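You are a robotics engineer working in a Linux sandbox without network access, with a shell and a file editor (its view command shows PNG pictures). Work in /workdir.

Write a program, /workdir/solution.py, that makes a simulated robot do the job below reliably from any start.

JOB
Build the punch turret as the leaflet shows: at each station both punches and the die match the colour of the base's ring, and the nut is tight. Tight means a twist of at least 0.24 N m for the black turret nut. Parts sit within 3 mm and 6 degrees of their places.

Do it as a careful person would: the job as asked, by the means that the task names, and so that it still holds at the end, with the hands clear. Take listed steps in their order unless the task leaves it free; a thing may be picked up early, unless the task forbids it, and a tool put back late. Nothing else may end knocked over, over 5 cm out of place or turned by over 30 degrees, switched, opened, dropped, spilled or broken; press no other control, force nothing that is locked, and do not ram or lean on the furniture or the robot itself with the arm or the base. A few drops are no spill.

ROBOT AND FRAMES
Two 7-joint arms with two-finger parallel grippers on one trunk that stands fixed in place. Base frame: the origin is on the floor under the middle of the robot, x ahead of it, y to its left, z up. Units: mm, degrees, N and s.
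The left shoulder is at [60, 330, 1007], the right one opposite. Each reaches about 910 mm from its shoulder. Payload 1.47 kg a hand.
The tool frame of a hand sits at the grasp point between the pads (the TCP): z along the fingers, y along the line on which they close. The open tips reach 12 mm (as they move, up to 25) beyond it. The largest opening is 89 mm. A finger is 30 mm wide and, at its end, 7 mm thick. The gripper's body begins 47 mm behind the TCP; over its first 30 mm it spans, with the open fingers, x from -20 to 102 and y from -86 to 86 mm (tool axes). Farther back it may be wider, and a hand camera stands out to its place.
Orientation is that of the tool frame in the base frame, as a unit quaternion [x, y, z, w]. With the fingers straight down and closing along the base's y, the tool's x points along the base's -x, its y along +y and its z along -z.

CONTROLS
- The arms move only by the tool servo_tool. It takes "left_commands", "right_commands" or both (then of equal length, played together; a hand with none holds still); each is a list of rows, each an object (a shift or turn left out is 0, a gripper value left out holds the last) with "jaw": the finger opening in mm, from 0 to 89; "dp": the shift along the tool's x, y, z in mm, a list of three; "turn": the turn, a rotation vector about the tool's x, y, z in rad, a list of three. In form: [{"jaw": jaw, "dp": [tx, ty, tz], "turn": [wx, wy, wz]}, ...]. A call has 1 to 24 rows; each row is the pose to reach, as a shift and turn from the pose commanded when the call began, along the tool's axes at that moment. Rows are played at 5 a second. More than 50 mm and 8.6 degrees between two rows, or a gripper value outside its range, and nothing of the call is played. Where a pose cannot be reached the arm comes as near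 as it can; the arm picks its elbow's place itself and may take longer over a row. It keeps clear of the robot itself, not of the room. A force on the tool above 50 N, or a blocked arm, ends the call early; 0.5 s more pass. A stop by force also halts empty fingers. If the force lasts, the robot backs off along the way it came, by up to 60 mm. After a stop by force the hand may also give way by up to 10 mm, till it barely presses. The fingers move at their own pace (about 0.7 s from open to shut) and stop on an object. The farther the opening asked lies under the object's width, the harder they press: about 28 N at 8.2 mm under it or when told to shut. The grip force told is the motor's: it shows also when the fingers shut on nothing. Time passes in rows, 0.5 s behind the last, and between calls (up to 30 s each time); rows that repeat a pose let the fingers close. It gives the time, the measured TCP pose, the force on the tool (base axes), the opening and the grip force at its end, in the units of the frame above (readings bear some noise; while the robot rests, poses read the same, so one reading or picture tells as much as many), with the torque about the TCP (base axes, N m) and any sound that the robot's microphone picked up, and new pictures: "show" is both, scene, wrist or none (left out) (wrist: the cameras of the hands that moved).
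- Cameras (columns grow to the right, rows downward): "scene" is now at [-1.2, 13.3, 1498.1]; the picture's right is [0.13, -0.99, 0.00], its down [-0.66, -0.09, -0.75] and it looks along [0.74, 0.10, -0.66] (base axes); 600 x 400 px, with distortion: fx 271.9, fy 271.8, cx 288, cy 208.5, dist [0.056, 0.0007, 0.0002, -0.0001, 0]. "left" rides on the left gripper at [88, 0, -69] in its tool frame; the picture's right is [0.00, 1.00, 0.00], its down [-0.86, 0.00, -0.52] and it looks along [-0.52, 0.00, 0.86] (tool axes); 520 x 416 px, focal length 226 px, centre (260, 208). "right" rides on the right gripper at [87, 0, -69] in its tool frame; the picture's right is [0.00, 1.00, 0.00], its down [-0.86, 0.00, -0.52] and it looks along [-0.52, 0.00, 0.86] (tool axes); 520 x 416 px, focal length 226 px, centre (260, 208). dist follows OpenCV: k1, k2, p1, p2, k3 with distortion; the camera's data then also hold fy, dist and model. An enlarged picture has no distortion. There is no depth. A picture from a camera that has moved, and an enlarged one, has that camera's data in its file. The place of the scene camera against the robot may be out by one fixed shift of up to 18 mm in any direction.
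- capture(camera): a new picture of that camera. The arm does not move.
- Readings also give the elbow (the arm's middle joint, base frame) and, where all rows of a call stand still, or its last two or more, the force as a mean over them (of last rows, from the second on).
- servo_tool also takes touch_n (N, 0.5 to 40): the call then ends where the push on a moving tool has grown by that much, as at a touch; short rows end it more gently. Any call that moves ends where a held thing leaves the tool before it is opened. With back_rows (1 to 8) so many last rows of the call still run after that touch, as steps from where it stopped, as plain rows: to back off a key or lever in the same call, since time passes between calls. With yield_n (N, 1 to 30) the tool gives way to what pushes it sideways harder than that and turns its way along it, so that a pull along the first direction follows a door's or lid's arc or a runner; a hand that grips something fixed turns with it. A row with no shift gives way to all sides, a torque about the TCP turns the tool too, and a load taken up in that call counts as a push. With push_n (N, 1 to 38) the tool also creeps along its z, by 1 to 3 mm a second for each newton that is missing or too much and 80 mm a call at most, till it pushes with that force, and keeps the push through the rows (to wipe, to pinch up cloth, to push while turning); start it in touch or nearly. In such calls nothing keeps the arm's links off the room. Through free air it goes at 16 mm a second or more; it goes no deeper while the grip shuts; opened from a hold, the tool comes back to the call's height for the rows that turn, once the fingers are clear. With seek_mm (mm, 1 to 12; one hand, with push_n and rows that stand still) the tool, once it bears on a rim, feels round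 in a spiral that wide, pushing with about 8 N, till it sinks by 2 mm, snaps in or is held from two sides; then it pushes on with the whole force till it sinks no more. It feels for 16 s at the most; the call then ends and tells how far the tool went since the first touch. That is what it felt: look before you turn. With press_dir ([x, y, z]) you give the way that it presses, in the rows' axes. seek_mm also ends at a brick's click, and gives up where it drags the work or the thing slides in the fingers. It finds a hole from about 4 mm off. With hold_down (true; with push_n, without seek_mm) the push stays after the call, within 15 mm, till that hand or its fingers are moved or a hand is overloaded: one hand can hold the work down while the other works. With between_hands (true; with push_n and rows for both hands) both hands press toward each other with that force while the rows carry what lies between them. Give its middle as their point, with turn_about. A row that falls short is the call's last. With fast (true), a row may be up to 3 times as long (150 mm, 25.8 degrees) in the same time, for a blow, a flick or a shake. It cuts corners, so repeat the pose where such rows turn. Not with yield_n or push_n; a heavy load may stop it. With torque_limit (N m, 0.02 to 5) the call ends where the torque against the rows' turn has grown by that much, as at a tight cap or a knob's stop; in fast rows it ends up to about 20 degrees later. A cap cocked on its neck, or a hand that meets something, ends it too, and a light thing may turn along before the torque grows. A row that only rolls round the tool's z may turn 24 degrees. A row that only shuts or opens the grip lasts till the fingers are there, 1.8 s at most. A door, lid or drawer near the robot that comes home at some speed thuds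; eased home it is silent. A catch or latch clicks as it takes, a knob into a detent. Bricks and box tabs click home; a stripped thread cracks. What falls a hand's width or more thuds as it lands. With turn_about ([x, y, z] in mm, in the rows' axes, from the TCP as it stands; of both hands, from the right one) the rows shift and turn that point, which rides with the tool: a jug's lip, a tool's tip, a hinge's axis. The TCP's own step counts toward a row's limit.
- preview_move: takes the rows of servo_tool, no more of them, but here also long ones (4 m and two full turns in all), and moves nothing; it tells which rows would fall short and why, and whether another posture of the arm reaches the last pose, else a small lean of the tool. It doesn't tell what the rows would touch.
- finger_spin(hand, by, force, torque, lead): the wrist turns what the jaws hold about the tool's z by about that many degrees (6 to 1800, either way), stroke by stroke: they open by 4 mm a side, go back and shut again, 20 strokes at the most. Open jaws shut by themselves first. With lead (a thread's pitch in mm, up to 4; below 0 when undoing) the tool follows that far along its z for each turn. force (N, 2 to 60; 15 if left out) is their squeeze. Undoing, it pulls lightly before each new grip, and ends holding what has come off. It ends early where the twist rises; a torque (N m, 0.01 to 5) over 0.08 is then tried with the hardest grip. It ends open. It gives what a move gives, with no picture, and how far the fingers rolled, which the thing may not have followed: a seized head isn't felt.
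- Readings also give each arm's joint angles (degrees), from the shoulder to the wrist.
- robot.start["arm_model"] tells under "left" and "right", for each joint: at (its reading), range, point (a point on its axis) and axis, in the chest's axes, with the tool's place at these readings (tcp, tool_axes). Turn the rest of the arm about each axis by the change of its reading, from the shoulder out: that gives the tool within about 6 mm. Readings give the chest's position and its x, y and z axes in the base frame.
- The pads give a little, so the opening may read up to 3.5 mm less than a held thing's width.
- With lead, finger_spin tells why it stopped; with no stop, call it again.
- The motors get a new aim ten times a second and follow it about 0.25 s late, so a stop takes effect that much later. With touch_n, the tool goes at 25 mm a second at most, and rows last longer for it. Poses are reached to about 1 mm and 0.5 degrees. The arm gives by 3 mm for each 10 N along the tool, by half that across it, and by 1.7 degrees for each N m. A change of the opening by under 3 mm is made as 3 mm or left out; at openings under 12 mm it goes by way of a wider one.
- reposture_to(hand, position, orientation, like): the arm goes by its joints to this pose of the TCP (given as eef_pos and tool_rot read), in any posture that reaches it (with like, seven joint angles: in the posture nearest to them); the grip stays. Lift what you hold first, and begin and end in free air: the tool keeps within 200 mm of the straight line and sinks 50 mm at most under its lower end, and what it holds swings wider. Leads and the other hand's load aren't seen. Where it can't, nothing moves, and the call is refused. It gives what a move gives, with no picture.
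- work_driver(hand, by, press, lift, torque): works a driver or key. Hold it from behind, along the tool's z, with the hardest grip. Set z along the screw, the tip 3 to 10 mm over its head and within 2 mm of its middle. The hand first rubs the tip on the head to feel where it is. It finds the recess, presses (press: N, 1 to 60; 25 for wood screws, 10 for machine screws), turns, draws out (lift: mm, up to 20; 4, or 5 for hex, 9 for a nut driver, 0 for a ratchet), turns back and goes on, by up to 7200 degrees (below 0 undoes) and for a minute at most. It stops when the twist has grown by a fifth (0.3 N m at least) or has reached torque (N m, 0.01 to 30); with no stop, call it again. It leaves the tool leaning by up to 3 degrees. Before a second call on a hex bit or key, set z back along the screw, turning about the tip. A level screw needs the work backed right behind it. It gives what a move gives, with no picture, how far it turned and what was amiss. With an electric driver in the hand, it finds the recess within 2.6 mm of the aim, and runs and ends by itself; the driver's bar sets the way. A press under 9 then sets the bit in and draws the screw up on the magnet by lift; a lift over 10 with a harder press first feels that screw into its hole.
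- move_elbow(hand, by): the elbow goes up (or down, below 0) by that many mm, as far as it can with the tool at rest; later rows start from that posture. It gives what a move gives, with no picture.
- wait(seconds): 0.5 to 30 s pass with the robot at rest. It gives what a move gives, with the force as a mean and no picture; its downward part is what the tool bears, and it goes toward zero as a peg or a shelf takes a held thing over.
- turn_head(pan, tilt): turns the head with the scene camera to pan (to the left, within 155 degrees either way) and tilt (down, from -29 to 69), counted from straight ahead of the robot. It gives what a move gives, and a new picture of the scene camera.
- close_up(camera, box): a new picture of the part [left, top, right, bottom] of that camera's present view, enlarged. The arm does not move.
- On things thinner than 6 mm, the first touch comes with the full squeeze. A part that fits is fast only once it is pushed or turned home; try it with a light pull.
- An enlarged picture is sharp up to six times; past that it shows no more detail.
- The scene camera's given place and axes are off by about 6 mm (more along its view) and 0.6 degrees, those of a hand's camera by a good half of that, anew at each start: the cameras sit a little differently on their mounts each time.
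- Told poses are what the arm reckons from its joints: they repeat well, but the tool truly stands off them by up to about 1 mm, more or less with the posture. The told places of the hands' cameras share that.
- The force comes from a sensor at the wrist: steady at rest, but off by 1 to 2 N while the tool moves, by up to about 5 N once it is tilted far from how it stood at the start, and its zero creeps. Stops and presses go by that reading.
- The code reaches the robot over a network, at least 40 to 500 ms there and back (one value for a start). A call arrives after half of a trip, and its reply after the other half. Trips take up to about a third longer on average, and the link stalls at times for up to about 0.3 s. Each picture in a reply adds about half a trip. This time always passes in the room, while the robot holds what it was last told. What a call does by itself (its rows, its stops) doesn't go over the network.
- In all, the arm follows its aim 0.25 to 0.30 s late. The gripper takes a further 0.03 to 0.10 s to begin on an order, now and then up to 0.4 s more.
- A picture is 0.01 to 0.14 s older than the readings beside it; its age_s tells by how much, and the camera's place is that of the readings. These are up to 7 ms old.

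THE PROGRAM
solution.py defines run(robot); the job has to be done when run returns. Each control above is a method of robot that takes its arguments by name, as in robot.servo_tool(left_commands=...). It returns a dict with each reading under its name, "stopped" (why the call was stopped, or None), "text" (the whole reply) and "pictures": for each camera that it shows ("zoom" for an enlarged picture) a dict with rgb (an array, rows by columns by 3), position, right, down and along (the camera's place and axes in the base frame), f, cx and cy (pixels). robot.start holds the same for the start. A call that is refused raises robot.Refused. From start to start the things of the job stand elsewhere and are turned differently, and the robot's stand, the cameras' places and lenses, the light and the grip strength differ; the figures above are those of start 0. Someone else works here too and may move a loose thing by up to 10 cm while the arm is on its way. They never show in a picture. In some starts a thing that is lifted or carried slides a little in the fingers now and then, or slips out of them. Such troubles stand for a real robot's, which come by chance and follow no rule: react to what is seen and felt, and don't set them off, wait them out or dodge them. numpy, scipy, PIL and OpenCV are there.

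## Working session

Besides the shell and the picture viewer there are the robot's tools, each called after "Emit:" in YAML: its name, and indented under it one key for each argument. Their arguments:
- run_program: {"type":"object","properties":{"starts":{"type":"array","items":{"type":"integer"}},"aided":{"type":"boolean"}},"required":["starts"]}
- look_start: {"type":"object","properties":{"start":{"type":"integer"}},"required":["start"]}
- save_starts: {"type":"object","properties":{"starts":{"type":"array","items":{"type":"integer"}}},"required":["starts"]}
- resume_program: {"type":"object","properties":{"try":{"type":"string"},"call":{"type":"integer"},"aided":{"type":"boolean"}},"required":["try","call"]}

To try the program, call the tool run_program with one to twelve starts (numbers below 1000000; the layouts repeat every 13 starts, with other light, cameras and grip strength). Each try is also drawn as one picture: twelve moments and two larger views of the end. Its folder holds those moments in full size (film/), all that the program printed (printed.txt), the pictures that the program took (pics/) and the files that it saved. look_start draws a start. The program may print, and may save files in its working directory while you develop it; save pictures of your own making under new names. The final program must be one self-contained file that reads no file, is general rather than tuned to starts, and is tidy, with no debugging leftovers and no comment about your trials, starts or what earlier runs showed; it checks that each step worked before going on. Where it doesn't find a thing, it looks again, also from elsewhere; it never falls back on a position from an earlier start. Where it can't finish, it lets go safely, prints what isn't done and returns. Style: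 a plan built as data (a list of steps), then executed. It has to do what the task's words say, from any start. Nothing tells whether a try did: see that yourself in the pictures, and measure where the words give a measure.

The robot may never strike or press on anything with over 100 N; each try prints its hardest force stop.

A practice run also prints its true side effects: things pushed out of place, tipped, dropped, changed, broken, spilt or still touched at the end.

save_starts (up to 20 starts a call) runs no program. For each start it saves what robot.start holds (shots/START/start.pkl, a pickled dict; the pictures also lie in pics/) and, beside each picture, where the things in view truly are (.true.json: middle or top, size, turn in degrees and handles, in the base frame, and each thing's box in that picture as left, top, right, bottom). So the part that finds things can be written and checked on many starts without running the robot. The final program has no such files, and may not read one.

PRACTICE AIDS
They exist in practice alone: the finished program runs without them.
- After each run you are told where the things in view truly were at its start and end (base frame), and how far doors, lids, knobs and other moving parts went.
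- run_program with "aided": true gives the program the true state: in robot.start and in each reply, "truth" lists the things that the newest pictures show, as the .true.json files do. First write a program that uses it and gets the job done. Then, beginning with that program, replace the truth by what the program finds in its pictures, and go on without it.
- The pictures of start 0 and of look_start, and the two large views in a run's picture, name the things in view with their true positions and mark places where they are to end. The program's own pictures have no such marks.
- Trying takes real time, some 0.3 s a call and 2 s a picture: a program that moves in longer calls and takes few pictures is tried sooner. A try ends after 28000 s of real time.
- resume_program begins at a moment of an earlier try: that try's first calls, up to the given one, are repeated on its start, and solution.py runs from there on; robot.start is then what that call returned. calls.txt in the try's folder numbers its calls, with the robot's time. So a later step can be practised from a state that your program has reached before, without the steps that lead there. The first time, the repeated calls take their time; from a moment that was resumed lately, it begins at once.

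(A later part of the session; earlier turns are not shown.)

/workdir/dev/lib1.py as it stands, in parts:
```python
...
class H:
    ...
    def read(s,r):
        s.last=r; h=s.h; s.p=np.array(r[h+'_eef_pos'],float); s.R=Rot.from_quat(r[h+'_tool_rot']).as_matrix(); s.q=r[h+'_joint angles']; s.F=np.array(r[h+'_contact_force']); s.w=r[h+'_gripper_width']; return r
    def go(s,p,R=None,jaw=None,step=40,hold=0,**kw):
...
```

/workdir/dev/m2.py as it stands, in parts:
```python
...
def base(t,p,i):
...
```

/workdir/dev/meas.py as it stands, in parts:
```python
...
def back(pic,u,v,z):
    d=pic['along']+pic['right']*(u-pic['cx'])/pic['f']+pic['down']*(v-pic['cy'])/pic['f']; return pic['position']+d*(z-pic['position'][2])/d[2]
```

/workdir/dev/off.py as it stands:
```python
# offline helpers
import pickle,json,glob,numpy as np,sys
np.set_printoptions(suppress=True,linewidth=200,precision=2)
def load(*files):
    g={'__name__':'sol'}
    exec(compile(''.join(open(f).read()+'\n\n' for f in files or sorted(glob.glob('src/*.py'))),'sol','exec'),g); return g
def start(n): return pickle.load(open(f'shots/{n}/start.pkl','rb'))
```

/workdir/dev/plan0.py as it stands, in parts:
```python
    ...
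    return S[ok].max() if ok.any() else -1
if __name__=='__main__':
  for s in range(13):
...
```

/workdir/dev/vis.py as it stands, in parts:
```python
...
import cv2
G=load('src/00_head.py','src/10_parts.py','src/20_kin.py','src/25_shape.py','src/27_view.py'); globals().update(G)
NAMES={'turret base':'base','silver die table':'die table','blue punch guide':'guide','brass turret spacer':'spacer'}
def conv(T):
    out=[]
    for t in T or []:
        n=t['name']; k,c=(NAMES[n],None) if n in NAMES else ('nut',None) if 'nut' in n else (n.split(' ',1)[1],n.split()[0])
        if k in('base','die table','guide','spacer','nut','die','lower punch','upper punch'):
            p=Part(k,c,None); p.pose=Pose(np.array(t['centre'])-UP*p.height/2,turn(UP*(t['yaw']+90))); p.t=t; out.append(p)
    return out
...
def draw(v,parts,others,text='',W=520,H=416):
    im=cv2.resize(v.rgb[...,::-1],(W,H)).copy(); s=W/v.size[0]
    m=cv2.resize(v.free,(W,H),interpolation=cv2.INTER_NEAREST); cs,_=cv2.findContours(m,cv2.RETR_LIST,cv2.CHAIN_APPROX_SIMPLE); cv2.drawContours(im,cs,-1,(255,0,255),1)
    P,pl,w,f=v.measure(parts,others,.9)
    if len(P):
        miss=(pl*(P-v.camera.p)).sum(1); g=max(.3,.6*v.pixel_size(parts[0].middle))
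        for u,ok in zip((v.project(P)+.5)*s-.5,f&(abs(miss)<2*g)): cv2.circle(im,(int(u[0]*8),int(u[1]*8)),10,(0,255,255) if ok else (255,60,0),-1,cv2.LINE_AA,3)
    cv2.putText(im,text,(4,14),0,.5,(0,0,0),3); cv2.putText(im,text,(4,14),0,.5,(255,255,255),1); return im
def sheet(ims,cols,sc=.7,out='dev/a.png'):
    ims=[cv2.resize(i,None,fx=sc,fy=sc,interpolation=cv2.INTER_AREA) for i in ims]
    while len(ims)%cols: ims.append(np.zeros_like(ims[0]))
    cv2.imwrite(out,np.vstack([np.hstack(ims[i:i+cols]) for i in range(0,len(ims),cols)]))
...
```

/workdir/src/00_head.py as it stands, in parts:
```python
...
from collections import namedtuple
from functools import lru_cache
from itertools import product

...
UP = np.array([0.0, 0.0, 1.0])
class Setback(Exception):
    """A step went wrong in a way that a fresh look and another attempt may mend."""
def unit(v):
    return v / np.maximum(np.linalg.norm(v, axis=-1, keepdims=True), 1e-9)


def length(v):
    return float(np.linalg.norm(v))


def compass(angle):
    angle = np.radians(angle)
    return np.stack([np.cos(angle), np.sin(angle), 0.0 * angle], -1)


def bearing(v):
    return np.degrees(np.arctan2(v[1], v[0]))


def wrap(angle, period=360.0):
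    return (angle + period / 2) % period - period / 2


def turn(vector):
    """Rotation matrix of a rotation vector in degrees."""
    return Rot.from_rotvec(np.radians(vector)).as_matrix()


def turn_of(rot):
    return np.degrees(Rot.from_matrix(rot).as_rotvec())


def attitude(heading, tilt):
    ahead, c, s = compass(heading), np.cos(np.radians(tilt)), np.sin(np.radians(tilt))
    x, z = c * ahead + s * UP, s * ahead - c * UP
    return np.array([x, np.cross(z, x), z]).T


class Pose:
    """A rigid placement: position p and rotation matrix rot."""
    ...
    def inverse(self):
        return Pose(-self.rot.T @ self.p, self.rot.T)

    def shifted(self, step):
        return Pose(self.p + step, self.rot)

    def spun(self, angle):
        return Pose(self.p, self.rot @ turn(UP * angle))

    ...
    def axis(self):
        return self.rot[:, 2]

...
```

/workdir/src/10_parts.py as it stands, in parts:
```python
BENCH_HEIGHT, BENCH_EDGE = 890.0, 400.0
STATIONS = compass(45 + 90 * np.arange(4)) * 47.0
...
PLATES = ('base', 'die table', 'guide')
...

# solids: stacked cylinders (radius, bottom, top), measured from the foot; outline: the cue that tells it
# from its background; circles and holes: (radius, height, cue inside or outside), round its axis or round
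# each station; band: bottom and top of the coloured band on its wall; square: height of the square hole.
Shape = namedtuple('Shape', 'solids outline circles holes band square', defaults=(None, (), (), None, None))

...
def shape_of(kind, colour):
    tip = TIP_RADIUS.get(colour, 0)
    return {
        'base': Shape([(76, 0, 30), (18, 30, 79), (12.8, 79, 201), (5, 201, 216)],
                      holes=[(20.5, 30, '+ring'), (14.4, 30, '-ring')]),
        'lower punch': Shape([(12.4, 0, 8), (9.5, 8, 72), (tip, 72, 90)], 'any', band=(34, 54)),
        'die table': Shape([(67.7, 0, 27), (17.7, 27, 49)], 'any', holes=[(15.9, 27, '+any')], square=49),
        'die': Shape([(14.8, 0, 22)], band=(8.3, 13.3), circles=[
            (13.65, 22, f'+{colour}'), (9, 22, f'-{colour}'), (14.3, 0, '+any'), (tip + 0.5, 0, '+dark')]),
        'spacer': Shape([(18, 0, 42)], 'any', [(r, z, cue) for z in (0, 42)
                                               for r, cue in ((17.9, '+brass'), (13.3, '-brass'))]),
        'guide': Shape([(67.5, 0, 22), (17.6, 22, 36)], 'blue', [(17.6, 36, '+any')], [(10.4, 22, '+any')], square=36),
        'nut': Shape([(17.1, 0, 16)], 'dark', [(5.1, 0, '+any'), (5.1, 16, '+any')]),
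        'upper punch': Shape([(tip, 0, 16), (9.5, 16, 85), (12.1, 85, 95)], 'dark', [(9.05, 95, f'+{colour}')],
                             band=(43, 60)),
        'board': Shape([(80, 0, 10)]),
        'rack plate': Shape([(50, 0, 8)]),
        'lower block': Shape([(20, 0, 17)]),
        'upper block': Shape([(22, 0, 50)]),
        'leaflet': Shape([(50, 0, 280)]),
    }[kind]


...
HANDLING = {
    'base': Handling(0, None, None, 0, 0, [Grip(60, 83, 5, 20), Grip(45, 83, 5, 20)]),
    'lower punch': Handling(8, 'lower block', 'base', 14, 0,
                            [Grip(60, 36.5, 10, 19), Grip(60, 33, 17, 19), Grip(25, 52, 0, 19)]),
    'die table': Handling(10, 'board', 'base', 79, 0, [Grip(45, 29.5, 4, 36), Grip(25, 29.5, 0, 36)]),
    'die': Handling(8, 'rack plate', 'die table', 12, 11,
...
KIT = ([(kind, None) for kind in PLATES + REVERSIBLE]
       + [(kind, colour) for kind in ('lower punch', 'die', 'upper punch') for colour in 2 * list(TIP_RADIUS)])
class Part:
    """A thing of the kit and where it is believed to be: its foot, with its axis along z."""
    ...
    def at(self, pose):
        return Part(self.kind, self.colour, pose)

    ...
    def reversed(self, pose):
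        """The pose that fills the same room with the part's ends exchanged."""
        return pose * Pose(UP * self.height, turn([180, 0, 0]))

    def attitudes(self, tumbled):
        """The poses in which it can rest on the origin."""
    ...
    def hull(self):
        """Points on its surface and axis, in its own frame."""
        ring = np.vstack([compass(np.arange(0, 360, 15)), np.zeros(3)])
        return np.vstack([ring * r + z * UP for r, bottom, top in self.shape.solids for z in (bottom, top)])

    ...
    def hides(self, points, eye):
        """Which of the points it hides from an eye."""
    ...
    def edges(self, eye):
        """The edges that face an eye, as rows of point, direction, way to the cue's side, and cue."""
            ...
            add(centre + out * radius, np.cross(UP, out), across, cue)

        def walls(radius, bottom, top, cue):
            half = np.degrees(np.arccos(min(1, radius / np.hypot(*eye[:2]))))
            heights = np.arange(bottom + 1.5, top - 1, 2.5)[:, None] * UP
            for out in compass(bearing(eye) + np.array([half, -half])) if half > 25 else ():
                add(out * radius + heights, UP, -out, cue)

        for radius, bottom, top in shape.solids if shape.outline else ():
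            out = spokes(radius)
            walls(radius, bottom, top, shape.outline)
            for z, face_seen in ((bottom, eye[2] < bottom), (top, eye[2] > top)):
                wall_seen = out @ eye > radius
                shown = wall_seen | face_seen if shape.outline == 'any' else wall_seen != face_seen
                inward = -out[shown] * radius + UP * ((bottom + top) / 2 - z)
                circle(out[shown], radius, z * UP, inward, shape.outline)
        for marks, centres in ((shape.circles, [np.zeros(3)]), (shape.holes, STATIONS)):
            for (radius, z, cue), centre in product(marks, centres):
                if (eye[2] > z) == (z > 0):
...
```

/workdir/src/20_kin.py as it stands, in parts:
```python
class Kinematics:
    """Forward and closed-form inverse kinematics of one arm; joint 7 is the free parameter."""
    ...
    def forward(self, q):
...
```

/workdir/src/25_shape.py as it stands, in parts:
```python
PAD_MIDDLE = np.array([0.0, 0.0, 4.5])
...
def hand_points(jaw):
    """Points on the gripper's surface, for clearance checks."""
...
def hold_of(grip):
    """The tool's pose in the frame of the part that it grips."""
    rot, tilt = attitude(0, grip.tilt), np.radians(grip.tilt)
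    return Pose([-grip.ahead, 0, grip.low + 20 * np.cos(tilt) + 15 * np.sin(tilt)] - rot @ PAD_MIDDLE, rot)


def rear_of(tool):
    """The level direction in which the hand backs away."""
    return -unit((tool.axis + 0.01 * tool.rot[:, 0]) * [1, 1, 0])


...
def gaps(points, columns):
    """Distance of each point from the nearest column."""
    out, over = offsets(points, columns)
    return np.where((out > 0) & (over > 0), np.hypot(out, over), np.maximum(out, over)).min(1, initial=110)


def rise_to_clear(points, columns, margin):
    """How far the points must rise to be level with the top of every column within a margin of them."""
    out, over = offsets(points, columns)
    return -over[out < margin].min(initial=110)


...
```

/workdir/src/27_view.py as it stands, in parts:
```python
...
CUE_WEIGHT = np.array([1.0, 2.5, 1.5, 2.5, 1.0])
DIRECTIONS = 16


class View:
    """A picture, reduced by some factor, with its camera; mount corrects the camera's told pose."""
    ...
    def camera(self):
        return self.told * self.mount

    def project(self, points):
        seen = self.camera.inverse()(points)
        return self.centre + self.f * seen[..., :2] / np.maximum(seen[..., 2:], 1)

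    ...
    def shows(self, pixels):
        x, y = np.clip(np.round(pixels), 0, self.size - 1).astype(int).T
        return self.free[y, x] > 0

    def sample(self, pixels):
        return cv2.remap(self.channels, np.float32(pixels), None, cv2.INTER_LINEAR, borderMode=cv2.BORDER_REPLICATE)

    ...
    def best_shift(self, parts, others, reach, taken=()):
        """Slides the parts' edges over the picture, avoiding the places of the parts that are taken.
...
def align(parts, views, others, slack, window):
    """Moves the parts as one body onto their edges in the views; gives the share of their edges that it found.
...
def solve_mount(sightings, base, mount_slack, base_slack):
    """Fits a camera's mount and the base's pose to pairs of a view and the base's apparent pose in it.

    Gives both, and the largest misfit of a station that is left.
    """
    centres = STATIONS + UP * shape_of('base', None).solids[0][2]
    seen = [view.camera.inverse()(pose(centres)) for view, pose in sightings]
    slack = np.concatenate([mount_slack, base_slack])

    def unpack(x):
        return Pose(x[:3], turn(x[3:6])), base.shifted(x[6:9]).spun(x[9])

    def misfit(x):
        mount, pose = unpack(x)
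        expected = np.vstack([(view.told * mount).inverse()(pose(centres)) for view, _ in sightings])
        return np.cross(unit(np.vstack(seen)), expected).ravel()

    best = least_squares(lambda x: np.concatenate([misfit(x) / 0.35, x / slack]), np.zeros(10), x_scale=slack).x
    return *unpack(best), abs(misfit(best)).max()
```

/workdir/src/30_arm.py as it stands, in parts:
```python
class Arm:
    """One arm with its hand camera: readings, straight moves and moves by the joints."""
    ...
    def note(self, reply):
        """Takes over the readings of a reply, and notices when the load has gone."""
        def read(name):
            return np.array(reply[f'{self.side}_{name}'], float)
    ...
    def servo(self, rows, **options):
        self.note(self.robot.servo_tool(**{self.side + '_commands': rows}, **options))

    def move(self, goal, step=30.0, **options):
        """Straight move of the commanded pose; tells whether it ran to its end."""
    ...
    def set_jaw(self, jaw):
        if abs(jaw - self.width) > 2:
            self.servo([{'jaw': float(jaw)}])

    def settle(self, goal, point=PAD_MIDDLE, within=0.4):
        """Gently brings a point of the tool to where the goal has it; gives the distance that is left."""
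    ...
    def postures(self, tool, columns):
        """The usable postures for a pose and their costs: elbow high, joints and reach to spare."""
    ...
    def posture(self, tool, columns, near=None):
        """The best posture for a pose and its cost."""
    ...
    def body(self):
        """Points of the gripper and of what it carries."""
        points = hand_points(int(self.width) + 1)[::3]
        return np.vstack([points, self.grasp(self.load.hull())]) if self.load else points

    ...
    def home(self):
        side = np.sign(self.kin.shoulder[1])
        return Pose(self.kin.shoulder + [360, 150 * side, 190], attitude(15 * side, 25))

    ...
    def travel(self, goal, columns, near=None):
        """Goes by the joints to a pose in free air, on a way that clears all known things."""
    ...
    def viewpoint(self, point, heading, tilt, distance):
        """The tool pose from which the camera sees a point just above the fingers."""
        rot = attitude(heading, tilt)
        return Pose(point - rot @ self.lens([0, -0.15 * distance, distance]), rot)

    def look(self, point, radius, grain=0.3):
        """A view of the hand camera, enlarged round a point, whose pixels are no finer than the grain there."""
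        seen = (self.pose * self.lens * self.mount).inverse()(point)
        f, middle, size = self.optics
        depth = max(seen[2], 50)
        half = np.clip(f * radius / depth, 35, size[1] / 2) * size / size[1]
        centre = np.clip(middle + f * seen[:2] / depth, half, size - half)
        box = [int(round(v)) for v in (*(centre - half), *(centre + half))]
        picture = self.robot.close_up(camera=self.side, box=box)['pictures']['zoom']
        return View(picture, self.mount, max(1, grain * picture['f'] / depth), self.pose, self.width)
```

```bash
cd /workdir && cat > src/40_bench.py <<'E'
GOOD_MATCH = 0.6

# Expected errors of a pose (three shifts, three turns): on a known level, anywhere, in a hand, and lying.
ON_LEVEL = (4, 4, 0.7, 0.2, 0.2, 5)
STANDING = (4, 4, 4, 0.7, 0.7, 5)
TUMBLED = (5, 5, 5, 6, 6, 8)


def grid(xs, ys, pitch):
    return [np.array([x, y, 0.0]) for x in np.arange(xs[0], xs[1] + 1, pitch) for y in np.arange(ys[0], ys[1] + 1, pitch)]


class Bench:
    """What is believed to stand on the bench, and the means to check that in pictures."""

    def __init__(self):
        self.parts = [Part(kind, colour) for kind, colour in KIT]
        self.fixtures = []
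        self.base = self.parts[0]

    def things(self, *skip):
        return [thing for thing in self.parts + self.fixtures if thing.pose and not thing.lost and thing not in skip]

    def columns(self, *skip):
        return np.array([(BENCH_EDGE + 1e4, 0, 1e4, BENCH_HEIGHT), (0, 0, 170, 1600),
                         *(column for thing in self.things(*skip) for column in thing.columns())])

    def plate(self, kind):
        return next(part for part in self.parts if part.kind == kind)

    def level(self, spot):
        """The point of the highest broad surface over a spot."""
        x, y, radius, top = self.columns().T
        return np.array([*spot[:2], top[(radius > 30) & (np.hypot(x - spot[0], y - spot[1]) < radius)].max(initial=0)])

    def lift_needed(self, part, pose):
        """How far a part at a pose must rise to come free of the hole or post that it may be in or on."""
        return max(0, rise_to_clear(pose(part.hull()), self.columns(part), 1))

    def match(self, parts, view, reach, slack, tweaks=(np.eye(3),)):
        """Moves some parts as one body to where a view shows them; tells whether it shows them near there."""
        others, pivot = self.things(*parts), parts[0].middle
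        taken = [part for part in others if part.colour and part.colour == parts[0].colour and not part.fitted]
        trials = []
        for tweak in tweaks:
            copies = [part.at(Pose(pivot, tweak) * Pose(-pivot) * part.pose) for part in parts]
            score, shift = view.best_shift(copies, others, reach, taken)
            trials.append((score, [copy.at(copy.pose.shifted(shift)) for copy in copies]))
        copies = max(trials, key=lambda trial: trial[0])[1]
        if align(copies, [view], others, slack, 2.5) < GOOD_MATCH:
            return False
        for part, copy in zip(parts, copies):
            part.pose = copy.pose
        return True

    def hunt(self, part, views, spots, poses, reach, holder=None):
        """Tries some poses round each spot; gives the likeliest places of a part with their scores, best first."""
        taken = [other for other in self.things(part) if other.kind in HANDLING and other.kind not in PLATES]

        def screen(guess):
            return [Part(holder, None, Pose([*guess.pose.p[:2], BENCH_HEIGHT]))] if holder else []
        guesses = []
        for spot in spots:
            view = min(views, key=lambda view: abs(view.project(spot + poses[0].p) / view.size - 0.5).max())
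            for pose in poses:
                guess = part.at(pose.shifted(spot))
                score, shift = view.best_shift([guess], screen(guess), reach, taken)
                guesses.append((score, view, part.at(guess.pose.shifted(shift))))
        found = []
        for _, view, guess in sorted(guesses, key=lambda guess: -guess[0])[:12]:
            slack = TUMBLED if 10 < guess.pose.lean < 170 else ON_LEVEL if holder else STANDING
            score = align([guess], [view], screen(guess) or self.things(part), slack, 4)
            if all(length(guess.middle - other.middle) > other.radius + 5 for other in taken):
                found.append((score, guess.pose))
        return sorted(found, key=lambda find: -find[0])

    def lay_out_fixtures(self):
        """Infers the racks, the board and the leaflet behind them from where the parts stand."""
        self.fixtures = []

        def add(kind, spot):
            self.fixtures.append(Part(kind, None, Pose([*spot[:2], BENCH_HEIGHT])))
        uppers = sorted((part.pose.p for part in self.parts if part.kind == 'upper punch'), key=lambda p: p[1])
        row = unit(uppers[-1] - uppers[0])
        for part in self.parts[1:]:
            holder = HANDLING[part.kind].holder
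            for step in (-21, 0, 21) if 'block' in holder else (0,):
                add(holder, part.pose.p + step * row)
            if 'block' in holder:
                add('rack plate', part.pose.p)
        for y in np.arange(-150, 200, 50):
            add('leaflet', [max(uppers[-1][0], self.base.pose.p[0]) + 180, y])
E
cat > dev/s1.py <<'E'
import sys; sys.path.insert(0,'dev')
from vis import *
import time
ims=[]
for n in (5,6,7):
    whole,pics,T=pickle.load(open(f'runs/018_start{n}/log.pkl','rb')); T=conv(T); mount=Pose([0,0,0])
    V=[View(p,mount,max(1,1.0*p['f']/850)) for p in pics]; B=Bench()
    for stage in (0,1):
      t=time.time(); B=Bench()
      for part in B.parts:
        how=HANDLING[part.kind]; spots=[s+UP*(890+how.stock) for s in grid((480,880),(-300,400),100)]
        F=B.hunt(part,V,spots,part.attitudes(False),60,how.holder); part.pose=F[0][1]
        C=[q for q in T if q.kind==part.kind and q.colour==part.colour]; err=min((part.pose.p-q.pose.p for q in C),key=length) if C else part.pose.p
        rest=[f[0] for f in F if all(length(f[1].p-q.pose.p)>30 for q in C) and length(f[1].p-part.pose.p)>20]
        print(f'{n} {part!s:18} {F[0][0]:.2f} next {max(rest+[0]):.2f}',err.round(1),round(wrap(part.pose.yaw-C[0].pose.yaw,90),1) if part.kind in PLATES else '') if stage or n==5 else 0
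      print('time',time.time()-t)
      if not stage:
        b=B.base; v=min(V,key=lambda v:abs(v.project(b.pose.p)/v.size-.5).max()); align([b],[v],[],(20,20,20,1,1,5),2); m,_,r=solve_mount([(v,b.pose)],T[0].pose,[10,10,10,.5,.5,.5],[.3]*4); mount.p,mount.rot=m.p,m.rot; print(m.p,turn_of(m.rot),r)
    for v,p in list(zip(V,pics))[::1 if n==5 else 2]:
        v.rgb=p['rgb']; ims.append(draw(v,B.parts,[],str(n),600,400))
sheet(ims,3,.85)
E
sed -i "s/^G=load(.*)\; globals/G=load(); globals/" dev/vis.py; python3 dev/s1.py
```

```text
5 base               1.00 next 0.45 [8.1 0.6 2. ] 0.3
5 die table          0.67 next 0.52 [8.4 0.4 0.8] 1.7
5 guide              0.57 next 0.00 [ 9.1  1.2 -0.2] -0.9
5 spacer             0.72 next 0.42 [ 7.7  0.2 -0. ] 
5 nut                0.73 next 0.53 [873.5 371.2 900. ] 
5 red lower punch    0.82 next 0.59 [11.6 -2.   0. ] 
5 green lower punch  0.82 next 0.58 [11.5 -0.4 -0. ] 
5 red lower punch    0.78 next 0.59 [12.  -1.5  0. ] 
5 green lower punch  0.80 next 0.58 [12.4 -0.8 -0. ] 
5 red die            0.90 next 0.42 [11.  -2.1  0.1] 
5 green die          0.92 next 0.44 [10.9  0.4  0. ] 
5 red die            0.89 next 0.43 [11.3 -1.6  0.1] 
5 green die          0.92 next 0.44 [10.6 -0.1  0. ] 
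5 red upper punch    0.94 next 0.27 [13.8 -1.7  0.4] 
5 green upper punch  0.92 next 0.29 [12.6  0.1  0.3] 
5 red upper punch    0.93 next 0.29 [12.9 -1.1  0.5] 
5 green upper punch  0.90 next 0.29 [13.2 -0.4  0.5] 
time 8.364414930343628
[-0.45  4.33 -3.61] [-0.18  0.06  0.23] 0.05553919694283138
5 base               1.00 next 0.45 [ 0.2  0.  -0.2] 0.1
5 die table          0.68 next 0.53 [ 0.3 -0.8  0.7] -1.7
5 guide              0.55 next 0.00 [-0.8 -1.1 -0.3] -1.8
5 spacer             0.72 next 0.50 [-3.1 -2.6  0.1] 
5 nut                0.72 next 0.53 [862.6 367.9 900.1] 
5 red lower punch    0.80 next 0.60 [-0.  -0.7 -0. ] 
5 green lower punch  0.82 next 0.58 [ 0.9 -0.2 -0.1] 
5 red lower punch    0.80 next 0.60 [ 0.8 -0.6  0. ] 
5 green lower punch  0.80 next 0.58 [ 1.5 -0.4 -0.1] 
5 red die            0.91 next 0.43 [ 0.  -0.7  0. ] 
5 green die          0.92 next 0.44 [ 1.   0.8 -0. ] 
5 red die            0.90 next 0.43 [ 0.7 -0.5  0. ] 
5 green die          0.92 next 0.44 [ 0.4  0.6 -0. ] 
5 red upper punch    0.92 next 0.29 [ 0.9 -0.5  0.3] 
5 green upper punch  0.92 next 0.29 [ 1.2 -0.1  0.3] 
5 red upper punch    0.92 next 0.30 [ 1.2 -0.5  0.4] 
5 green upper punch  0.90 next 0.29 [ 1.6 -0.2  0.3] 
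time 7.592933654785156
time 10.270237684249878
[ 2.37 16.98 -0.94] [-0.6   0.6   0.31] 0.20685916925661196
6 base               1.00 next 0.42 [-0.1  0.1 -0. ] 0.5
6 die table          0.71 next 0.48 [-0.5  0.   0.8] 0.5
6 guide              0.55 next 0.00 [ 0.5  1.2 -0.2] -0.2
6 spacer             0.74 next 0.40 [-0.   0.1 -0. ] 
6 nut                0.76 next 0.47 [822.2 408.7 900. ] 
6 red lower punch    0.79 next 0.56 [-1.1  0.8 -0.1] 
6 green lower punch  0.76 next 0.50 [-0.1  0.5 -0.1] 
6 red lower punch    0.75 next 0.56 [-1.2  0.6 -0. ] 
6 green lower punch  0.73 next 0.50 [-0.3  0.2 -0. ] 
6 red die            0.93 next 0.44 [-0.9  1.   0. ] 
6 green die          0.93 next 0.44 [-0.1  0.5 -0. ] 
6 red die            0.90 next 0.44 [-1.   0.8  0. ] 
6 green die          0.93 next 0.44 [-0.2  0.5 -0. ] 
6 red upper punch    0.92 next 0.28 [-1.  -0.2  0.2] 
6 green upper punch  0.94 next 0.24 [-0.1  0.3  0.3] 
6 red upper punch    0.92 next 0.28 [-1.   0.5  0.3] 
6 green upper punch  0.91 next 0.24 [-0.1  0.4  0.3] 
time 8.062756299972534
time 10.042022705078125
[ 0.44  1.39 14.12] [-0.26 -0.17 -0.36] 0.12013737481903064
7 base               1.00 next 0.49 [-1.  -0.2  1. ] -0.2
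7 die table          0.65 next 0.49 [-0.9 -0.1  0.5] 0.7
7 guide              0.61 next 0.00 [-0.4  1.3 -0.1] -0.0
7 spacer             0.81 next 0.48 [-1.1  1.4 -0. ] 
7 nut                0.84 next 0.62 [862.4 401.7 900.1] 
7 red lower punch    0.79 next 0.55 [ 0.6 -1.4  0. ] 
7 green lower punch  0.81 next 0.49 [ 1.2 -0.5 -0. ] 
7 red lower punch    0.78 next 0.55 [ 0.9 -1.   0. ] 
7 green lower punch  0.80 next 0.49 [ 0.5 -0.  -0.1] 
7 red die            0.97 next 0.39 [ 0.4 -1.2  0.1] 
7 green die          0.97 next 0.36 [ 0.2 -0.8  0.1] 
7 red die            0.95 next 0.39 [ 0.7 -0.7  0.1] 
7 green die          0.97 next 0.36 [-0.1 -1.2  0. ] 
7 red upper punch    0.93 next 0.27 [ 2.3 -1.3  0.3] 
7 green upper punch  0.92 next 0.28 [ 1.3 -0.7  0.3] 
7 red upper punch    0.89 next 0.27 [ 1.7 -0.8  0.3] 
7 green upper punch  0.88 next 0.31 [ 2.  -0.3  0.3] 
time 8.436906337738037
```

View /workdir/dev/a.png

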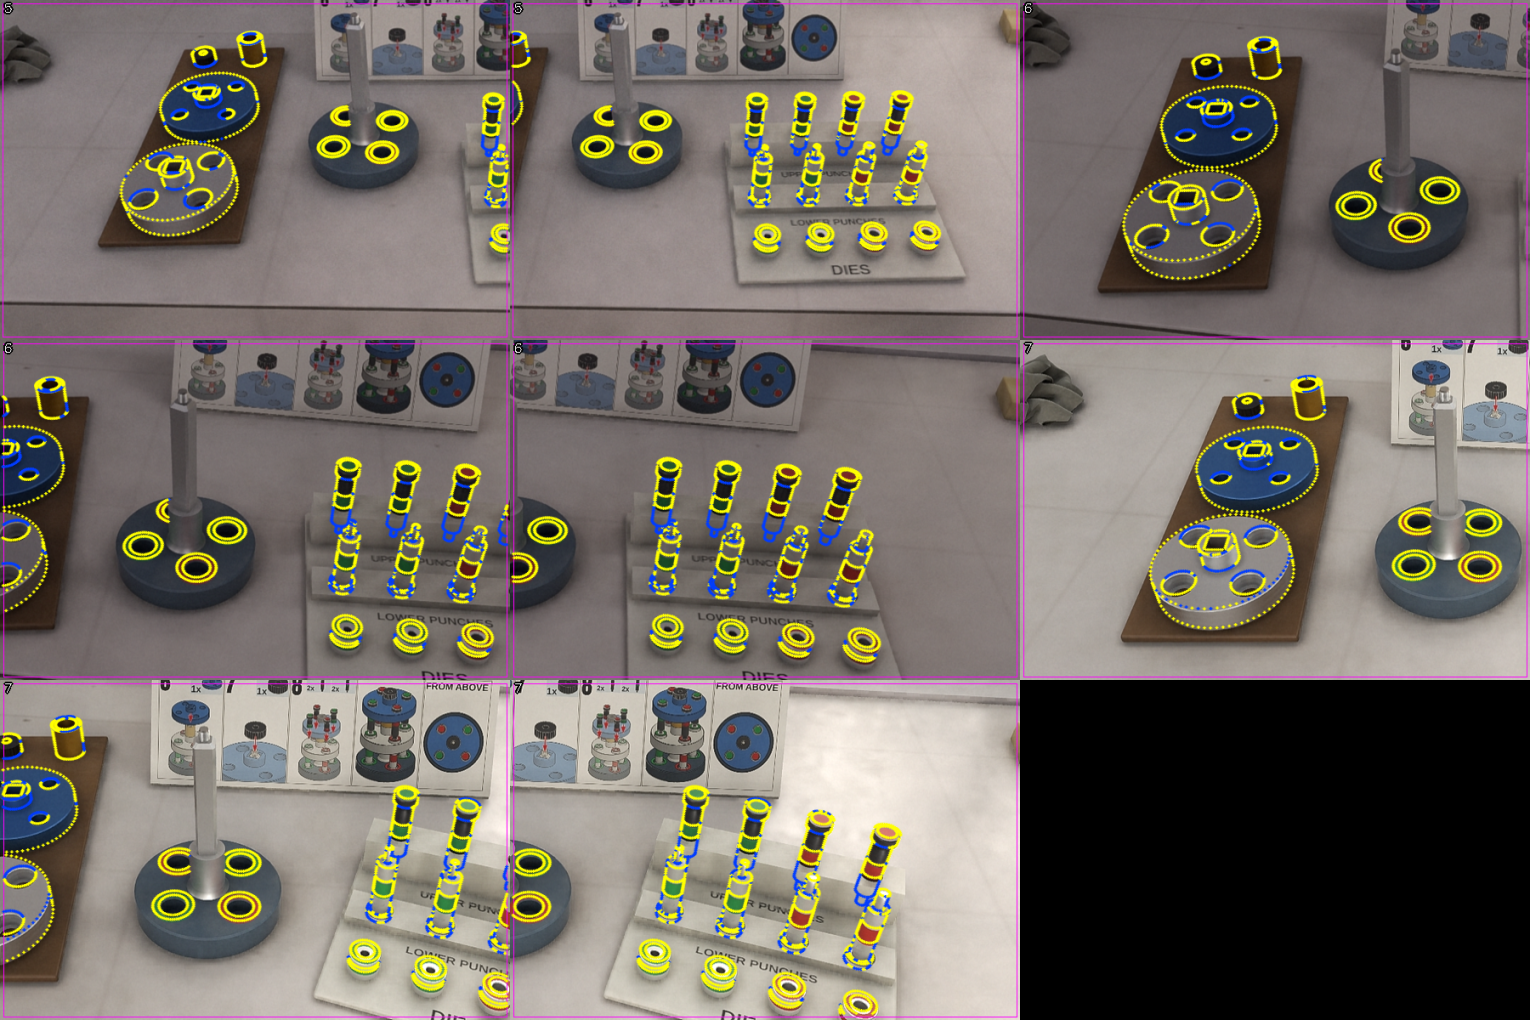

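```bash
cd /workdir && python3 - <<'E'
s=open('src/10_parts.py').read()
s=s.replace("""# solids: stacked cylinders (radius, bottom, top), measured from the foot; outline: the cue that tells it
# from its background;""","""# solids: stacked cylinders (radius, bottom, top), measured from the foot; outlines: the cue that tells each
# from its background;""")
s=s.replace("'solids outline circles holes band square', defaults=(None, (), (), None, None))","'solids outlines circles holes band square', defaults=((), (), (), None, None))")
s=s.replace("(tip, 72, 90)], 'any', band","(tip, 72, 90)], 3 * ['any'], band").replace("(17.7, 27, 49)], 'any', holes","(17.7, 27, 49)], 2 * ['any'], holes").replace("[(18, 0, 42)], 'any', [(r, z, cue) for z in (0, 42)\n   ","[(18, 0, 42)], ['any'], [(r, z, cue) for z in (0, 42)\n     ")
s=s.replace("'blue', [(17.6, 36, '+any')], [(10.4, 22, '+any')], square=36)","['blue', 'any'], holes=[(10.4, 22, '+any')], square=36)").replace("[(17.1, 0, 16)], 'dark',","[(17.1, 0, 16)], ['dark'],").replace("(12.1, 85, 95)], 'dark', [","(12.1, 85, 95)], 3 * ['dark'], [")
s=s.replace("for radius, bottom, top in shape.solids if shape.outline else ():","for (radius, bottom, top), outline in zip(shape.solids, shape.outlines):").replace("shape.outline ","outline ").replace("shape.outline)","outline)")
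open('src/10_parts.py','w').write(s)
s=open('src/30_arm.py').read()
s=s[:s.index("    def look(self, point, radius")]+'''    def look(self, parts, margin):
        """A view of the hand camera, enlarged to show some parts with a margin round them."""
        camera, (f, middle, size) = self.pose * self.lens * self.mount, self.optics
        seen = camera.inverse()(np.vstack([parts[0].middle, *(part.edges(camera.p)[:, :3] for part in parts)]))
        depths = np.maximum(seen[:, 2:], 50)
        low, high = (np.clip(middle + f * (seen[:, :2] + side) / depths, 0, size) for side in (-margin, margin))
        half = np.clip(((high.max(0) - low.min(0)) / size).max(), 1 / 6, 1) * size / 2
        centre = np.clip((high.max(0) + low.min(0)) / 2, half, size - half)
        box = [int(round(v)) for v in (*(centre - half), *(centre + half))]
        picture = self.robot.close_up(camera=self.side, box=box)['pictures']['zoom']
        return View(picture, self.mount, max(1, FINEST_PIXEL * picture['f'] / depths.mean()), self.pose, self.width)
'''
open('src/30_arm.py','w').write(s)
s=open('src/27_view.py').read()
s=s.replace("DIRECTIONS = 16\n","DIRECTIONS = 16\nFINEST_PIXEL = 0.3\n")
open('src/27_view.py','w').write(s)
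s=open('src/40_bench.py').read()
s=s.replace('''        return np.array([(BENCH_EDGE + 1e4, 0, 1e4, BENCH_HEIGHT), (0, 0, 170, 1600),
                         *(column for thing in self.things(*skip) for column in thing.columns())])
''','''        """Everything that the arms must keep clear of; what is not yet found is covered by one broad column."""
        columns = [(BENCH_EDGE + 1e4, 0, 1e4, BENCH_HEIGHT), (0, 0, 170, 1600)]
        if self.base not in self.things():
            columns.append((BENCH_EDGE + 250, 0, 280, BENCH_HEIGHT + self.base.height))
        elif not self.fixtures:
            columns.append((BENCH_EDGE + 250, 0, 400, BENCH_HEIGHT + 105))
        return np.array(columns + [column for thing in self.things(*skip) for column in thing.columns()])
''')
s=s.replace('''    def level(self, spot):''','''    def turret(self):
        """The uppermost plate of the turret, followed by the parts that sit fast in it."""
        plate = [part for part in self.parts if part.kind in PLATES and (part.fitted or part is self.base)][-1]
        return [plate] + [part for part in self.parts if part.fitted and part.kind in ('die', 'upper punch')
                          and HANDLING[part.kind].plate == plate.kind]

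    def carry_along(self, moved, before):
        """Applies the change of the first of some moved parts to the rest of the turret."""
        change = moved[0].pose * before.inverse()
        for part in self.parts:
            if (part.fitted or part is self.base) and part not in moved:
                part.pose = change * part.pose

    def seat(self, kind, station):
        """Where a part of some kind belongs."""
        plate = self.plate(HANDLING[kind].plate).pose
        spot = plate(UP * HANDLING[kind].seat + (0 if station is None else STATIONS[station]))
        return Pose(spot).spun(plate.yaw)

    def level(self, spot):''')
s=s.replace('''        return np.array([*spot[:2], top[(radius > 30) & (np.hypot(x - spot[0], y - spot[1]) < radius)].max(initial=0)])''','''        under = (radius > 30) & (np.hypot(x - spot[0], y - spot[1]) < radius) & (top < BENCH_HEIGHT + 200)
        return np.array([*spot[:2], top[under].max(initial=BENCH_HEIGHT)])''')
s=s.replace('''            if all(length(guess.middle - other.middle) > other.radius + 5 for other in taken):
''','''            hidden = [other.hides(guess.pose(guess.hull()), view.camera.p) for other in self.things(part)
                      if other.kind in PLATES and not other.fitted]
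            if (all(length(guess.middle - other.middle) > other.radius + 5 for other in taken)
                    and all(share.mean() < 0.8 for share in hidden)):
''')
s=s[:s.index('        self.fixtures = []\n\n        def add')]+'''        def add(kind, spot):
            self.fixtures.append(Part(kind, None, Pose([*spot[:2], BENCH_HEIGHT])))
        found = self.things(self.base)
        uppers = sorted((part.pose.p for part in found if part.kind == 'upper punch'), key=lambda p: p[1])
        if len(uppers) < 2:
            raise Setback('the rack is not in view')
        row = unit(uppers[-1] - uppers[0])
        for part in found:
            holder = HANDLING[part.kind].holder
            for step in (-21, 0, 21) if 'block' in holder else (0,):
                add(holder, part.pose.p + step * row)
            if 'block' in holder:
                add('rack plate', part.pose.p)
        for y in np.arange(-100, 200, 50):
            add('leaflet', [uppers[-1][0] + 190, y])
'''
open('src/40_bench.py','w').write(s)
E
cat > src/50_eyes.py <<'E'
WORK_AREA = (480, 880), (-300, 400)
WHOLE_BENCH = (440, 940), (-700, 700)

# Views of the base for calibrating a hand camera: heading from the line of sight of the shoulder, tilt, distance.
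CALIBRATION_VIEWS = [(0, 35, 380), (-60, 50, 265), (60, 50, 265), (0, 50, 265), (-30, 35, 450), (30, 60, 330)]


class Lookout:
    """Finds the parts with the head's and the hands' cameras."""

    def __init__(self, robot, bench, arms):
        self.robot, self.bench, self.arms = robot, bench, arms
        self.mount = Pose([0, 0, 0])

    def park(self, but=None):
        for arm in self.arms:
            if arm is not but and length(arm.pose.p - arm.home().p) > 15:
                arm.travel(arm.home(), self.bench.columns(arm.load))

    def scene_views(self, area):
        """Enlarged, overlapping views of the head camera that cover an area of the bench."""
        self.park()
        whole = View(self.robot.capture(camera='scene')['pictures']['scene'], self.mount)
        pixels = whole.project(np.array(list(product(*area, (BENCH_HEIGHT, BENCH_HEIGHT + 100)))))
        size = np.array([180, 120])
        first, last = (np.clip(p, 0, whole.size - size) for p in (pixels.min(0) - 15, pixels.max(0) + 15 - size))
        counts = np.ceil(np.maximum(last - first, 0) / (size - 50)).astype(int) + 1
        views = []
        for corner in np.int32(list(product(*map(np.linspace, first, last, counts)))):
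            picture = self.robot.close_up(camera='scene', box=[*corner.tolist(), *(corner + size).tolist()])
            views.append(View(picture['pictures']['zoom'], self.mount, max(1, picture['pictures']['zoom']['f'] / 850)))
        return views

    def spot_in_stock(self, part, views):
        """Looks for a part that stands as it was laid out."""
        how = HANDLING[part.kind]
        spots = [spot + UP * (BENCH_HEIGHT + how.stock) for spot in grid(*WORK_AREA, 100)]
        found = self.bench.hunt(part, views, spots, part.attitudes(False), 60, how.holder or 'board')
        part.lost = not found or found[0][0] < 0.5
        part.pose = Pose(np.mean(spots, 0)) if part.lost else found[0][1]

    def calibrate(self, arm):
        """Works out how the hand camera sits on its mount, from several views of the base."""
        bench, base, sightings = self.bench, self.bench.base, []
        if base not in bench.things():
            self.spot_in_stock(base, self.scene_views(WORK_AREA))
        if base.lost:
            self.search(base)
        self.park(but=arm)
        for turned, tilt, distance in CALIBRATION_VIEWS:
            goal = arm.viewpoint(base.pose(UP * 30), bearing(base.pose.p - arm.kin.shoulder) + turned, tilt, distance)
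            if arm.posture(goal, bench.columns())[0] is None:
                continue
            arm.travel(goal, bench.columns())
            arm.rest()
            view, before = arm.look([base], 30 if sightings else 60), base.pose
            if not bench.match([base], view, 25 if sightings else 55, (15, 15, 15, 1, 1, 5)):
                base.lost = True
                raise Setback('the base is not where it was')
            sightings.append((view, base.pose))
            base.pose = Pose([*base.pose.p[:2], before.p[2]]).spun(base.pose.yaw)
        mount, pose, misfit = solve_mount(sightings, base.pose, (4, 4, 8, 0.35, 0.35, 0.35), (30, 30, 0.5, 5))
        if len(sightings) < 3 or misfit > 2:
            raise Setback(f'the views of the {arm.side} hand camera do not agree')
        arm.mount, base.pose = arm.mount * mount, pose

    def survey(self):
        """Corrects the head camera by the base, and finds all other parts with it."""
        bench, views = self.bench, self.scene_views(WORK_AREA)
        view, seen = most_central(views, bench.base.pose.p), bench.base.at(bench.base.pose)
        if not bench.match([seen], view, 45, (20, 20, 20, 1, 1, 5)):
            self.search(bench.base)
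            raise Setback('the base is not where it was')
        change, _, _ = solve_mount([(view, seen.pose)], bench.base.pose, (12, 12, 15, 0.5, 0.5, 0.5), 4 * [0.4])
        self.mount = self.mount * change
        for view in views:
            view.mount = self.mount
        for part in bench.parts[1:]:
            part.lost = True
        for part in bench.parts[1:]:
            self.spot_in_stock(part, views)
        bench.lay_out_fixtures()

    def go_and_see(self, point, away_from=None):
        """Brings a free hand's camera to where it sees a point from above; gives that arm."""
        columns, options = self.bench.columns(), []
        for arm, turned, (tilt, distance) in product(self.arms, range(-80, 81, 40), ((35, 260), (55, 260), (45, 400))):
            goal = arm.viewpoint(point, bearing(point - arm.kin.shoulder) + turned, tilt, distance)
            eye = goal(arm.lens.p)
            if (arm.load or gaps(goal(arm.body()), columns).min() < 25
                    or away_from is not None and length(eye - away_from) < 90):
                continue
            hidden = any(thing.hides(point[None] + 15 * UP, eye)[0] for thing in self.bench.things()
                         if thing.kind in HANDLING and length((thing.middle - point)[:2]) > 20)
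            cost = arm.posture(goal, columns)[1] + distance / 50 + length(goal.p - arm.pose.p) / 300 + 10 * hidden
            options.append((cost, arm, goal))
        cost, arm, goal = min(options, key=lambda option: option[0], default=(np.inf, None, None))
        if np.isinf(cost):
            return None
        self.park(but=arm)
        arm.travel(goal, columns)
        arm.rest()
        return arm

    def outlooks(self, part):
        """Ever wider sets of views, each with the spots of the bench that it covers."""
        def from_above(centre):
            arm = self.go_and_see(self.bench.level(centre))
            if arm:
                yield [arm.look([part.at(Pose(self.bench.level(centre)))], 150)], [
                    centre + step for step in grid((-100, 100), (-100, 100), 100)]
        last = np.clip(part.middle, *np.array([*WHOLE_BENCH, (0, 0)]).T)
        yield from from_above(last)
        yield self.scene_views(WHOLE_BENCH), grid(*WHOLE_BENCH, 100)
        for centre in sorted(grid((520, 780), (-560, 560), 224), key=lambda centre: length(centre - last)):
            yield from from_above(centre)

    def search(self, part):
        """Finds a part that has been moved or dropped, however it has come to rest."""
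        bench, last = self.bench, part.pose
        part.lost = True
        self.arms[0].rest(2)
        for views, spots in self.outlooks(part):
            spots = [bench.level(spot) for spot in spots]
            if part.fitted or part is bench.base:
                spots = [np.array([*spot[:2], last.p[2]]) for spot in spots]
            elif bench.plate(HANDLING[part.kind].plate) in (bench.turret()[0], bench.base):
                spots += [bench.seat(part.kind, station).p for station in (range(4) if part.colour else [None])]
            tried = []
            for score, pose in bench.hunt(part, views, spots, part.attitudes(True), 60):
                if score > 0.45 and len(tried) < 3 and all(length(part.at(pose).middle - p) > 30 for p in tried):
                    tried.append(part.at(pose).middle)
                    if self.confirm(part, pose):
                        return
        part.pose = last
        raise Setback(f'the {part} is nowhere to be seen')

    def confirm(self, part, pose):
        """Checks from two sides whether a lost part is near a pose, and takes it as found if so."""
        bench, guess, views = self.bench, part.at(pose), []
        for _ in range(2):
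            arm = self.go_and_see(guess.middle, views[0].camera.p if views else None)
            if not arm:
                return False
            views.append(arm.look([guess], 40))
            if len(views) == 1:
                spot = guess.middle - UP * (guess.radius if 45 < pose.lean < 135 else guess.height / 2)
                found = bench.hunt(part, views, [spot], part.attitudes(True), 35)
                if not found or found[0][0] < GOOD_MATCH:
                    return False
                guess.pose = found[0][1]
        if not bench.match([guess], views[1], 15, TUMBLED) or align([guess], views, bench.things(), TUMBLED, 3) < GOOD_MATCH:
            return False
        if part.kind in PLATES:
            guess.pose = guess.pose.spun(wrap(part.pose.yaw - guess.pose.yaw) - wrap(part.pose.yaw - guess.pose.yaw, 90))
        part.pose, part.lost = guess.pose, False
        return True

    def sight(self, arm, part, reach, slack=STANDING):
        """Corrects where a loose part is believed to rest."""
        if not self.bench.match([part], arm.look([part], reach), reach, slack):
            part.lost = True
            raise Setback(f'the {part} is not where it was')

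    def sight_turret(self, arm, view):
        """Corrects where the turret is believed to stand; tells whether the view shows it."""
        group = self.bench.turret()
        before = group[0].pose
        if not self.bench.match(group, view, 12, (3, 3, 0.5, 0.1, 0.1, 2)):
            return False
        self.bench.carry_along(group, before)
        return True

    def sight_load(self, arm, view):
        """Corrects how the load is believed to sit in the hand; tells whether the view shows it."""
        tips = [turn(arm.pose.rot[:, 1] * angle) for angle in (-20, -12, -6, 0, 6, 12, 20)]
        seen = (self.bench.match([arm.load], view, 9, STANDING)
                or self.bench.match([arm.load], view, 16, TUMBLED, tips))
        arm.grasp = arm.pose.inverse() * arm.load.pose
        return seen

    def ring_colours(self):
        """The colours of the base's rings, station by station."""
        base, tints, eye = self.bench.base, np.zeros(4), None
        for _ in range(2):
            arm = self.go_and_see(base.pose(UP * 30), eye)
            view = arm.look([base], 15)
            if not self.sight_turret(arm, view):
                base.lost = True
                raise Setback('the base is not where it was')
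            eye = view.camera.p
            for station, centre in enumerate(STATIONS):
                ring = base.pose(centre + compass(np.arange(0, 360, 10)) * 17.5 + UP * 30)
                pixels = view.project(ring)
                tints[station] += (view.sample(pixels[None])[0, :, 1] * view.shows(pixels) * ~base.hides(ring, eye)).sum()
        colours = ['red' if tint > 0 else 'green' for tint in tints]
        if colours.count('red') != 2 or abs(tints).min() < 30:
            raise Setback('the colours of the rings are unclear')
        return colours
E
python3 - <<'E'
s=open('/workdir/src/40_bench.py').read()
s=s.replace('''class Bench:''','''def most_central(views, point):
    return min(views, key=lambda view: abs(view.project(point) / view.size - 0.5).max())


class Bench:''')
s=s.replace("view = min(views, key=lambda view: abs(view.project(spot + poses[0].p) / view.size - 0.5).max())","view = most_central(views, spot)")
open('/workdir/src/40_bench.py','w').write(s)
s=open('/workdir/src/27_view.py').read()
s=s.replace("(view.told * mount).inverse()","(view.camera * mount).inverse()").replace("Fits a camera's mount and the base's pose","Fits a correction of a camera's mount and the base's pose")
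open('/workdir/src/27_view.py','w').write(s)
E
cat > src/60_plan.py <<'E'
HOVER = 10.0

Pick = namedtuple('Pick', 'cost arm hold width posture')
Place = namedtuple('Place', 'cost spin posture')


def cheapest(options):
    return min((option for option in options if option and np.isfinite(option.cost)),
               key=lambda option: option.cost, default=None)


class Planner:
    """Chooses the arm, the grip and the directions from which a part is taken and set down."""

    def __init__(self, bench, arms):
        self.bench, self.arms = bench, arms

    @staticmethod
    def stance(arm, tool, jaw, rise, columns):
        """The cost and the posture of working at a tool pose, with the room to rise from it."""
        if tool.axis[2] > -0.2 or tool.axis @ unit((tool.p - arm.kin.shoulder) * [1, 1, 0]) < -0.55:
            return np.inf, None
        q, cost = arm.posture(tool, columns)
        if q is None:
            return np.inf, None
        points = tool(hand_points(int(jaw)))
        room = gaps(points, columns[columns[:, 3] > points[:, 2].min() - 0.5]).min()
        if room < 0.5:
            return np.inf, None
        cost = max(cost, arm.posture(tool.shifted(UP * rise), columns, q)[1])
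        return cost + 0.1 * max(0, 25 - room) + 0.7 * max(0, 12 - room) + 2 * max(0, 4 - room), q

    def picks(self, arm, part, grip, spins, ends):
        columns, rise = self.bench.columns(part), max(self.bench.lift_needed(part, part.pose) + 15, 55)
        for spin in spins:
            hold = ends.spun(spin) * hold_of(grip)
            cost, q = self.stance(arm, part.pose * hold, grip.width + 16, rise, columns)
            yield Pick(cost, arm, hold, grip.width, q)

    def shortfall(self, part, tool, width, margin=2):
        """How far over a tool pose the hand has to let go of a part, so as to touch nothing."""
        return max(0, rise_to_clear(tool(hand_points(int(width) + 8)), self.bench.columns(part), margin) + 1)

    def place(self, arm, part, hold, width, target, fall, spins=None):
        """The best way to set a held part down at a target, into which it may fall by some height."""
        columns, entry = self.bench.columns(part), self.bench.lift_needed(part, target) + HOVER
        options = []
        for spin in spins or range(0, 360, 90 if part.kind in PLATES else 5):
            tool = target.spun(spin) * hold
            if not len(arm.kin.postures(tool.p, tool.rot)[0]):
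                continue
            for drop in {self.shortfall(part, tool, width, margin) for margin in (2, 7)} if fall else [0]:
                if drop <= fall:
                    cost, q = self.stance(arm, tool.shifted(UP * drop), width + 8, entry - drop, columns)
                    options.append(Place(cost + drop / 4, spin, q))
        return cheapest(options)

    def transfer(self, part, target, fall, spins=None, flipped=False):
        """The best way to take a part from which it can be set down at a target, or None."""
        ends = part.reversed(Pose([0, 0, 0])) if flipped else Pose([0, 0, 0])
        pick_spins = range(0, 360, 90 if part.kind == 'base' else 10)
        best = None
        for (rank, grip), arm in product(enumerate(HANDLING[part.kind].grips), self.arms):
            if best and best.cost < 3 * rank:
                break
            picks = [pick for pick in self.picks(arm, part, grip, pick_spins, ends) if np.isfinite(pick.cost)]
            for pick in picks if part.kind in PLATES else filter(None, [cheapest(picks)]):
                place = self.place(arm, part, pick.hold, grip.width, target, fall, spins)
                if place:
                    best = cheapest([best, pick._replace(cost=pick.cost + place.cost + 3 * rank)])
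        return best

    def rests(self, part):
        """Poses on free bench in front of the robot in which a part can be left, upright if it stands safely."""
        columns = self.bench.columns(part)[1:]
        spots = [self.bench.level(spot) for spot in grid((470, 710), (-380, 380), 40)]
        spots.sort(key=lambda spot: length((spot - [BENCH_EDGE + 60, 60, 0])[:2]))
        standing = part.kind != 'upper punch' and part.pose.lean < 135
        poses = part.attitudes(False)[:1] if standing else [
            pose for pose in part.attitudes(True) if 45 < pose.lean < 135][::3]
        for spot in spots:
            ring = spot + compass(np.arange(0, 360, 30)) * (part.radius if standing else part.height / 2) + 0.5 * UP
            flat = all(self.bench.level(point)[2] == spot[2] for point in ring)
            if flat and gaps(np.vstack([spot, ring]), columns[columns[:, 3] > spot[2] + 1]).min() > 25:
                yield from (pose.shifted(spot) for pose in poses)
E
cat > src/70_job.py <<'E'
BASE_PLACE = Pose([585, 95, BENCH_HEIGHT]).spun(-3)
NUT_PITCH, NUT_TORQUE = 1.5, 0.35


class Job:
    """The actions of the plan.  Each checks its result and raises a Setback where it must be repeated."""

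    def __init__(self, robot):
        self.robot, self.bench = robot, Bench()
        self.arms = [Arm(robot, side) for side in ('left', 'right')]
        self.lookout, self.planner = Lookout(robot, self.bench, self.arms), Planner(self.bench, self.arms)
        self.colours, self.chosen = None, {}

    def calibrate(self, side):
        self.lookout.calibrate(next(arm for arm in self.arms if arm.side == side))

    def survey(self):
        self.lookout.survey()

    def read_rings(self):
        self.find_turret()
        self.colours = self.lookout.ring_colours()

    def withdraw(self):
        self.lookout.park()

    def find_turret(self):
        """Looks for the turret if it has been moved."""
        plate = self.bench.turret()[0]
        if plate.lost:
            before = plate.pose
            self.lookout.search(plate)
            plate.pose = Pose([*plate.pose.p[:2], before.p[2]]).spun(plate.pose.yaw)
            self.bench.carry_along([plate], before)

    def place_base(self):
        """Slides the base by its post to where both hands reach all stations."""
        base = self.bench.base
        self.find_turret()
        for _ in range(5):
            step, twist = (BASE_PLACE.p - base.pose.p) * [1, 1, 0], wrap(BASE_PLACE.yaw - base.pose.yaw, 90)
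            if length(step) < 10 and abs(twist) < 4:
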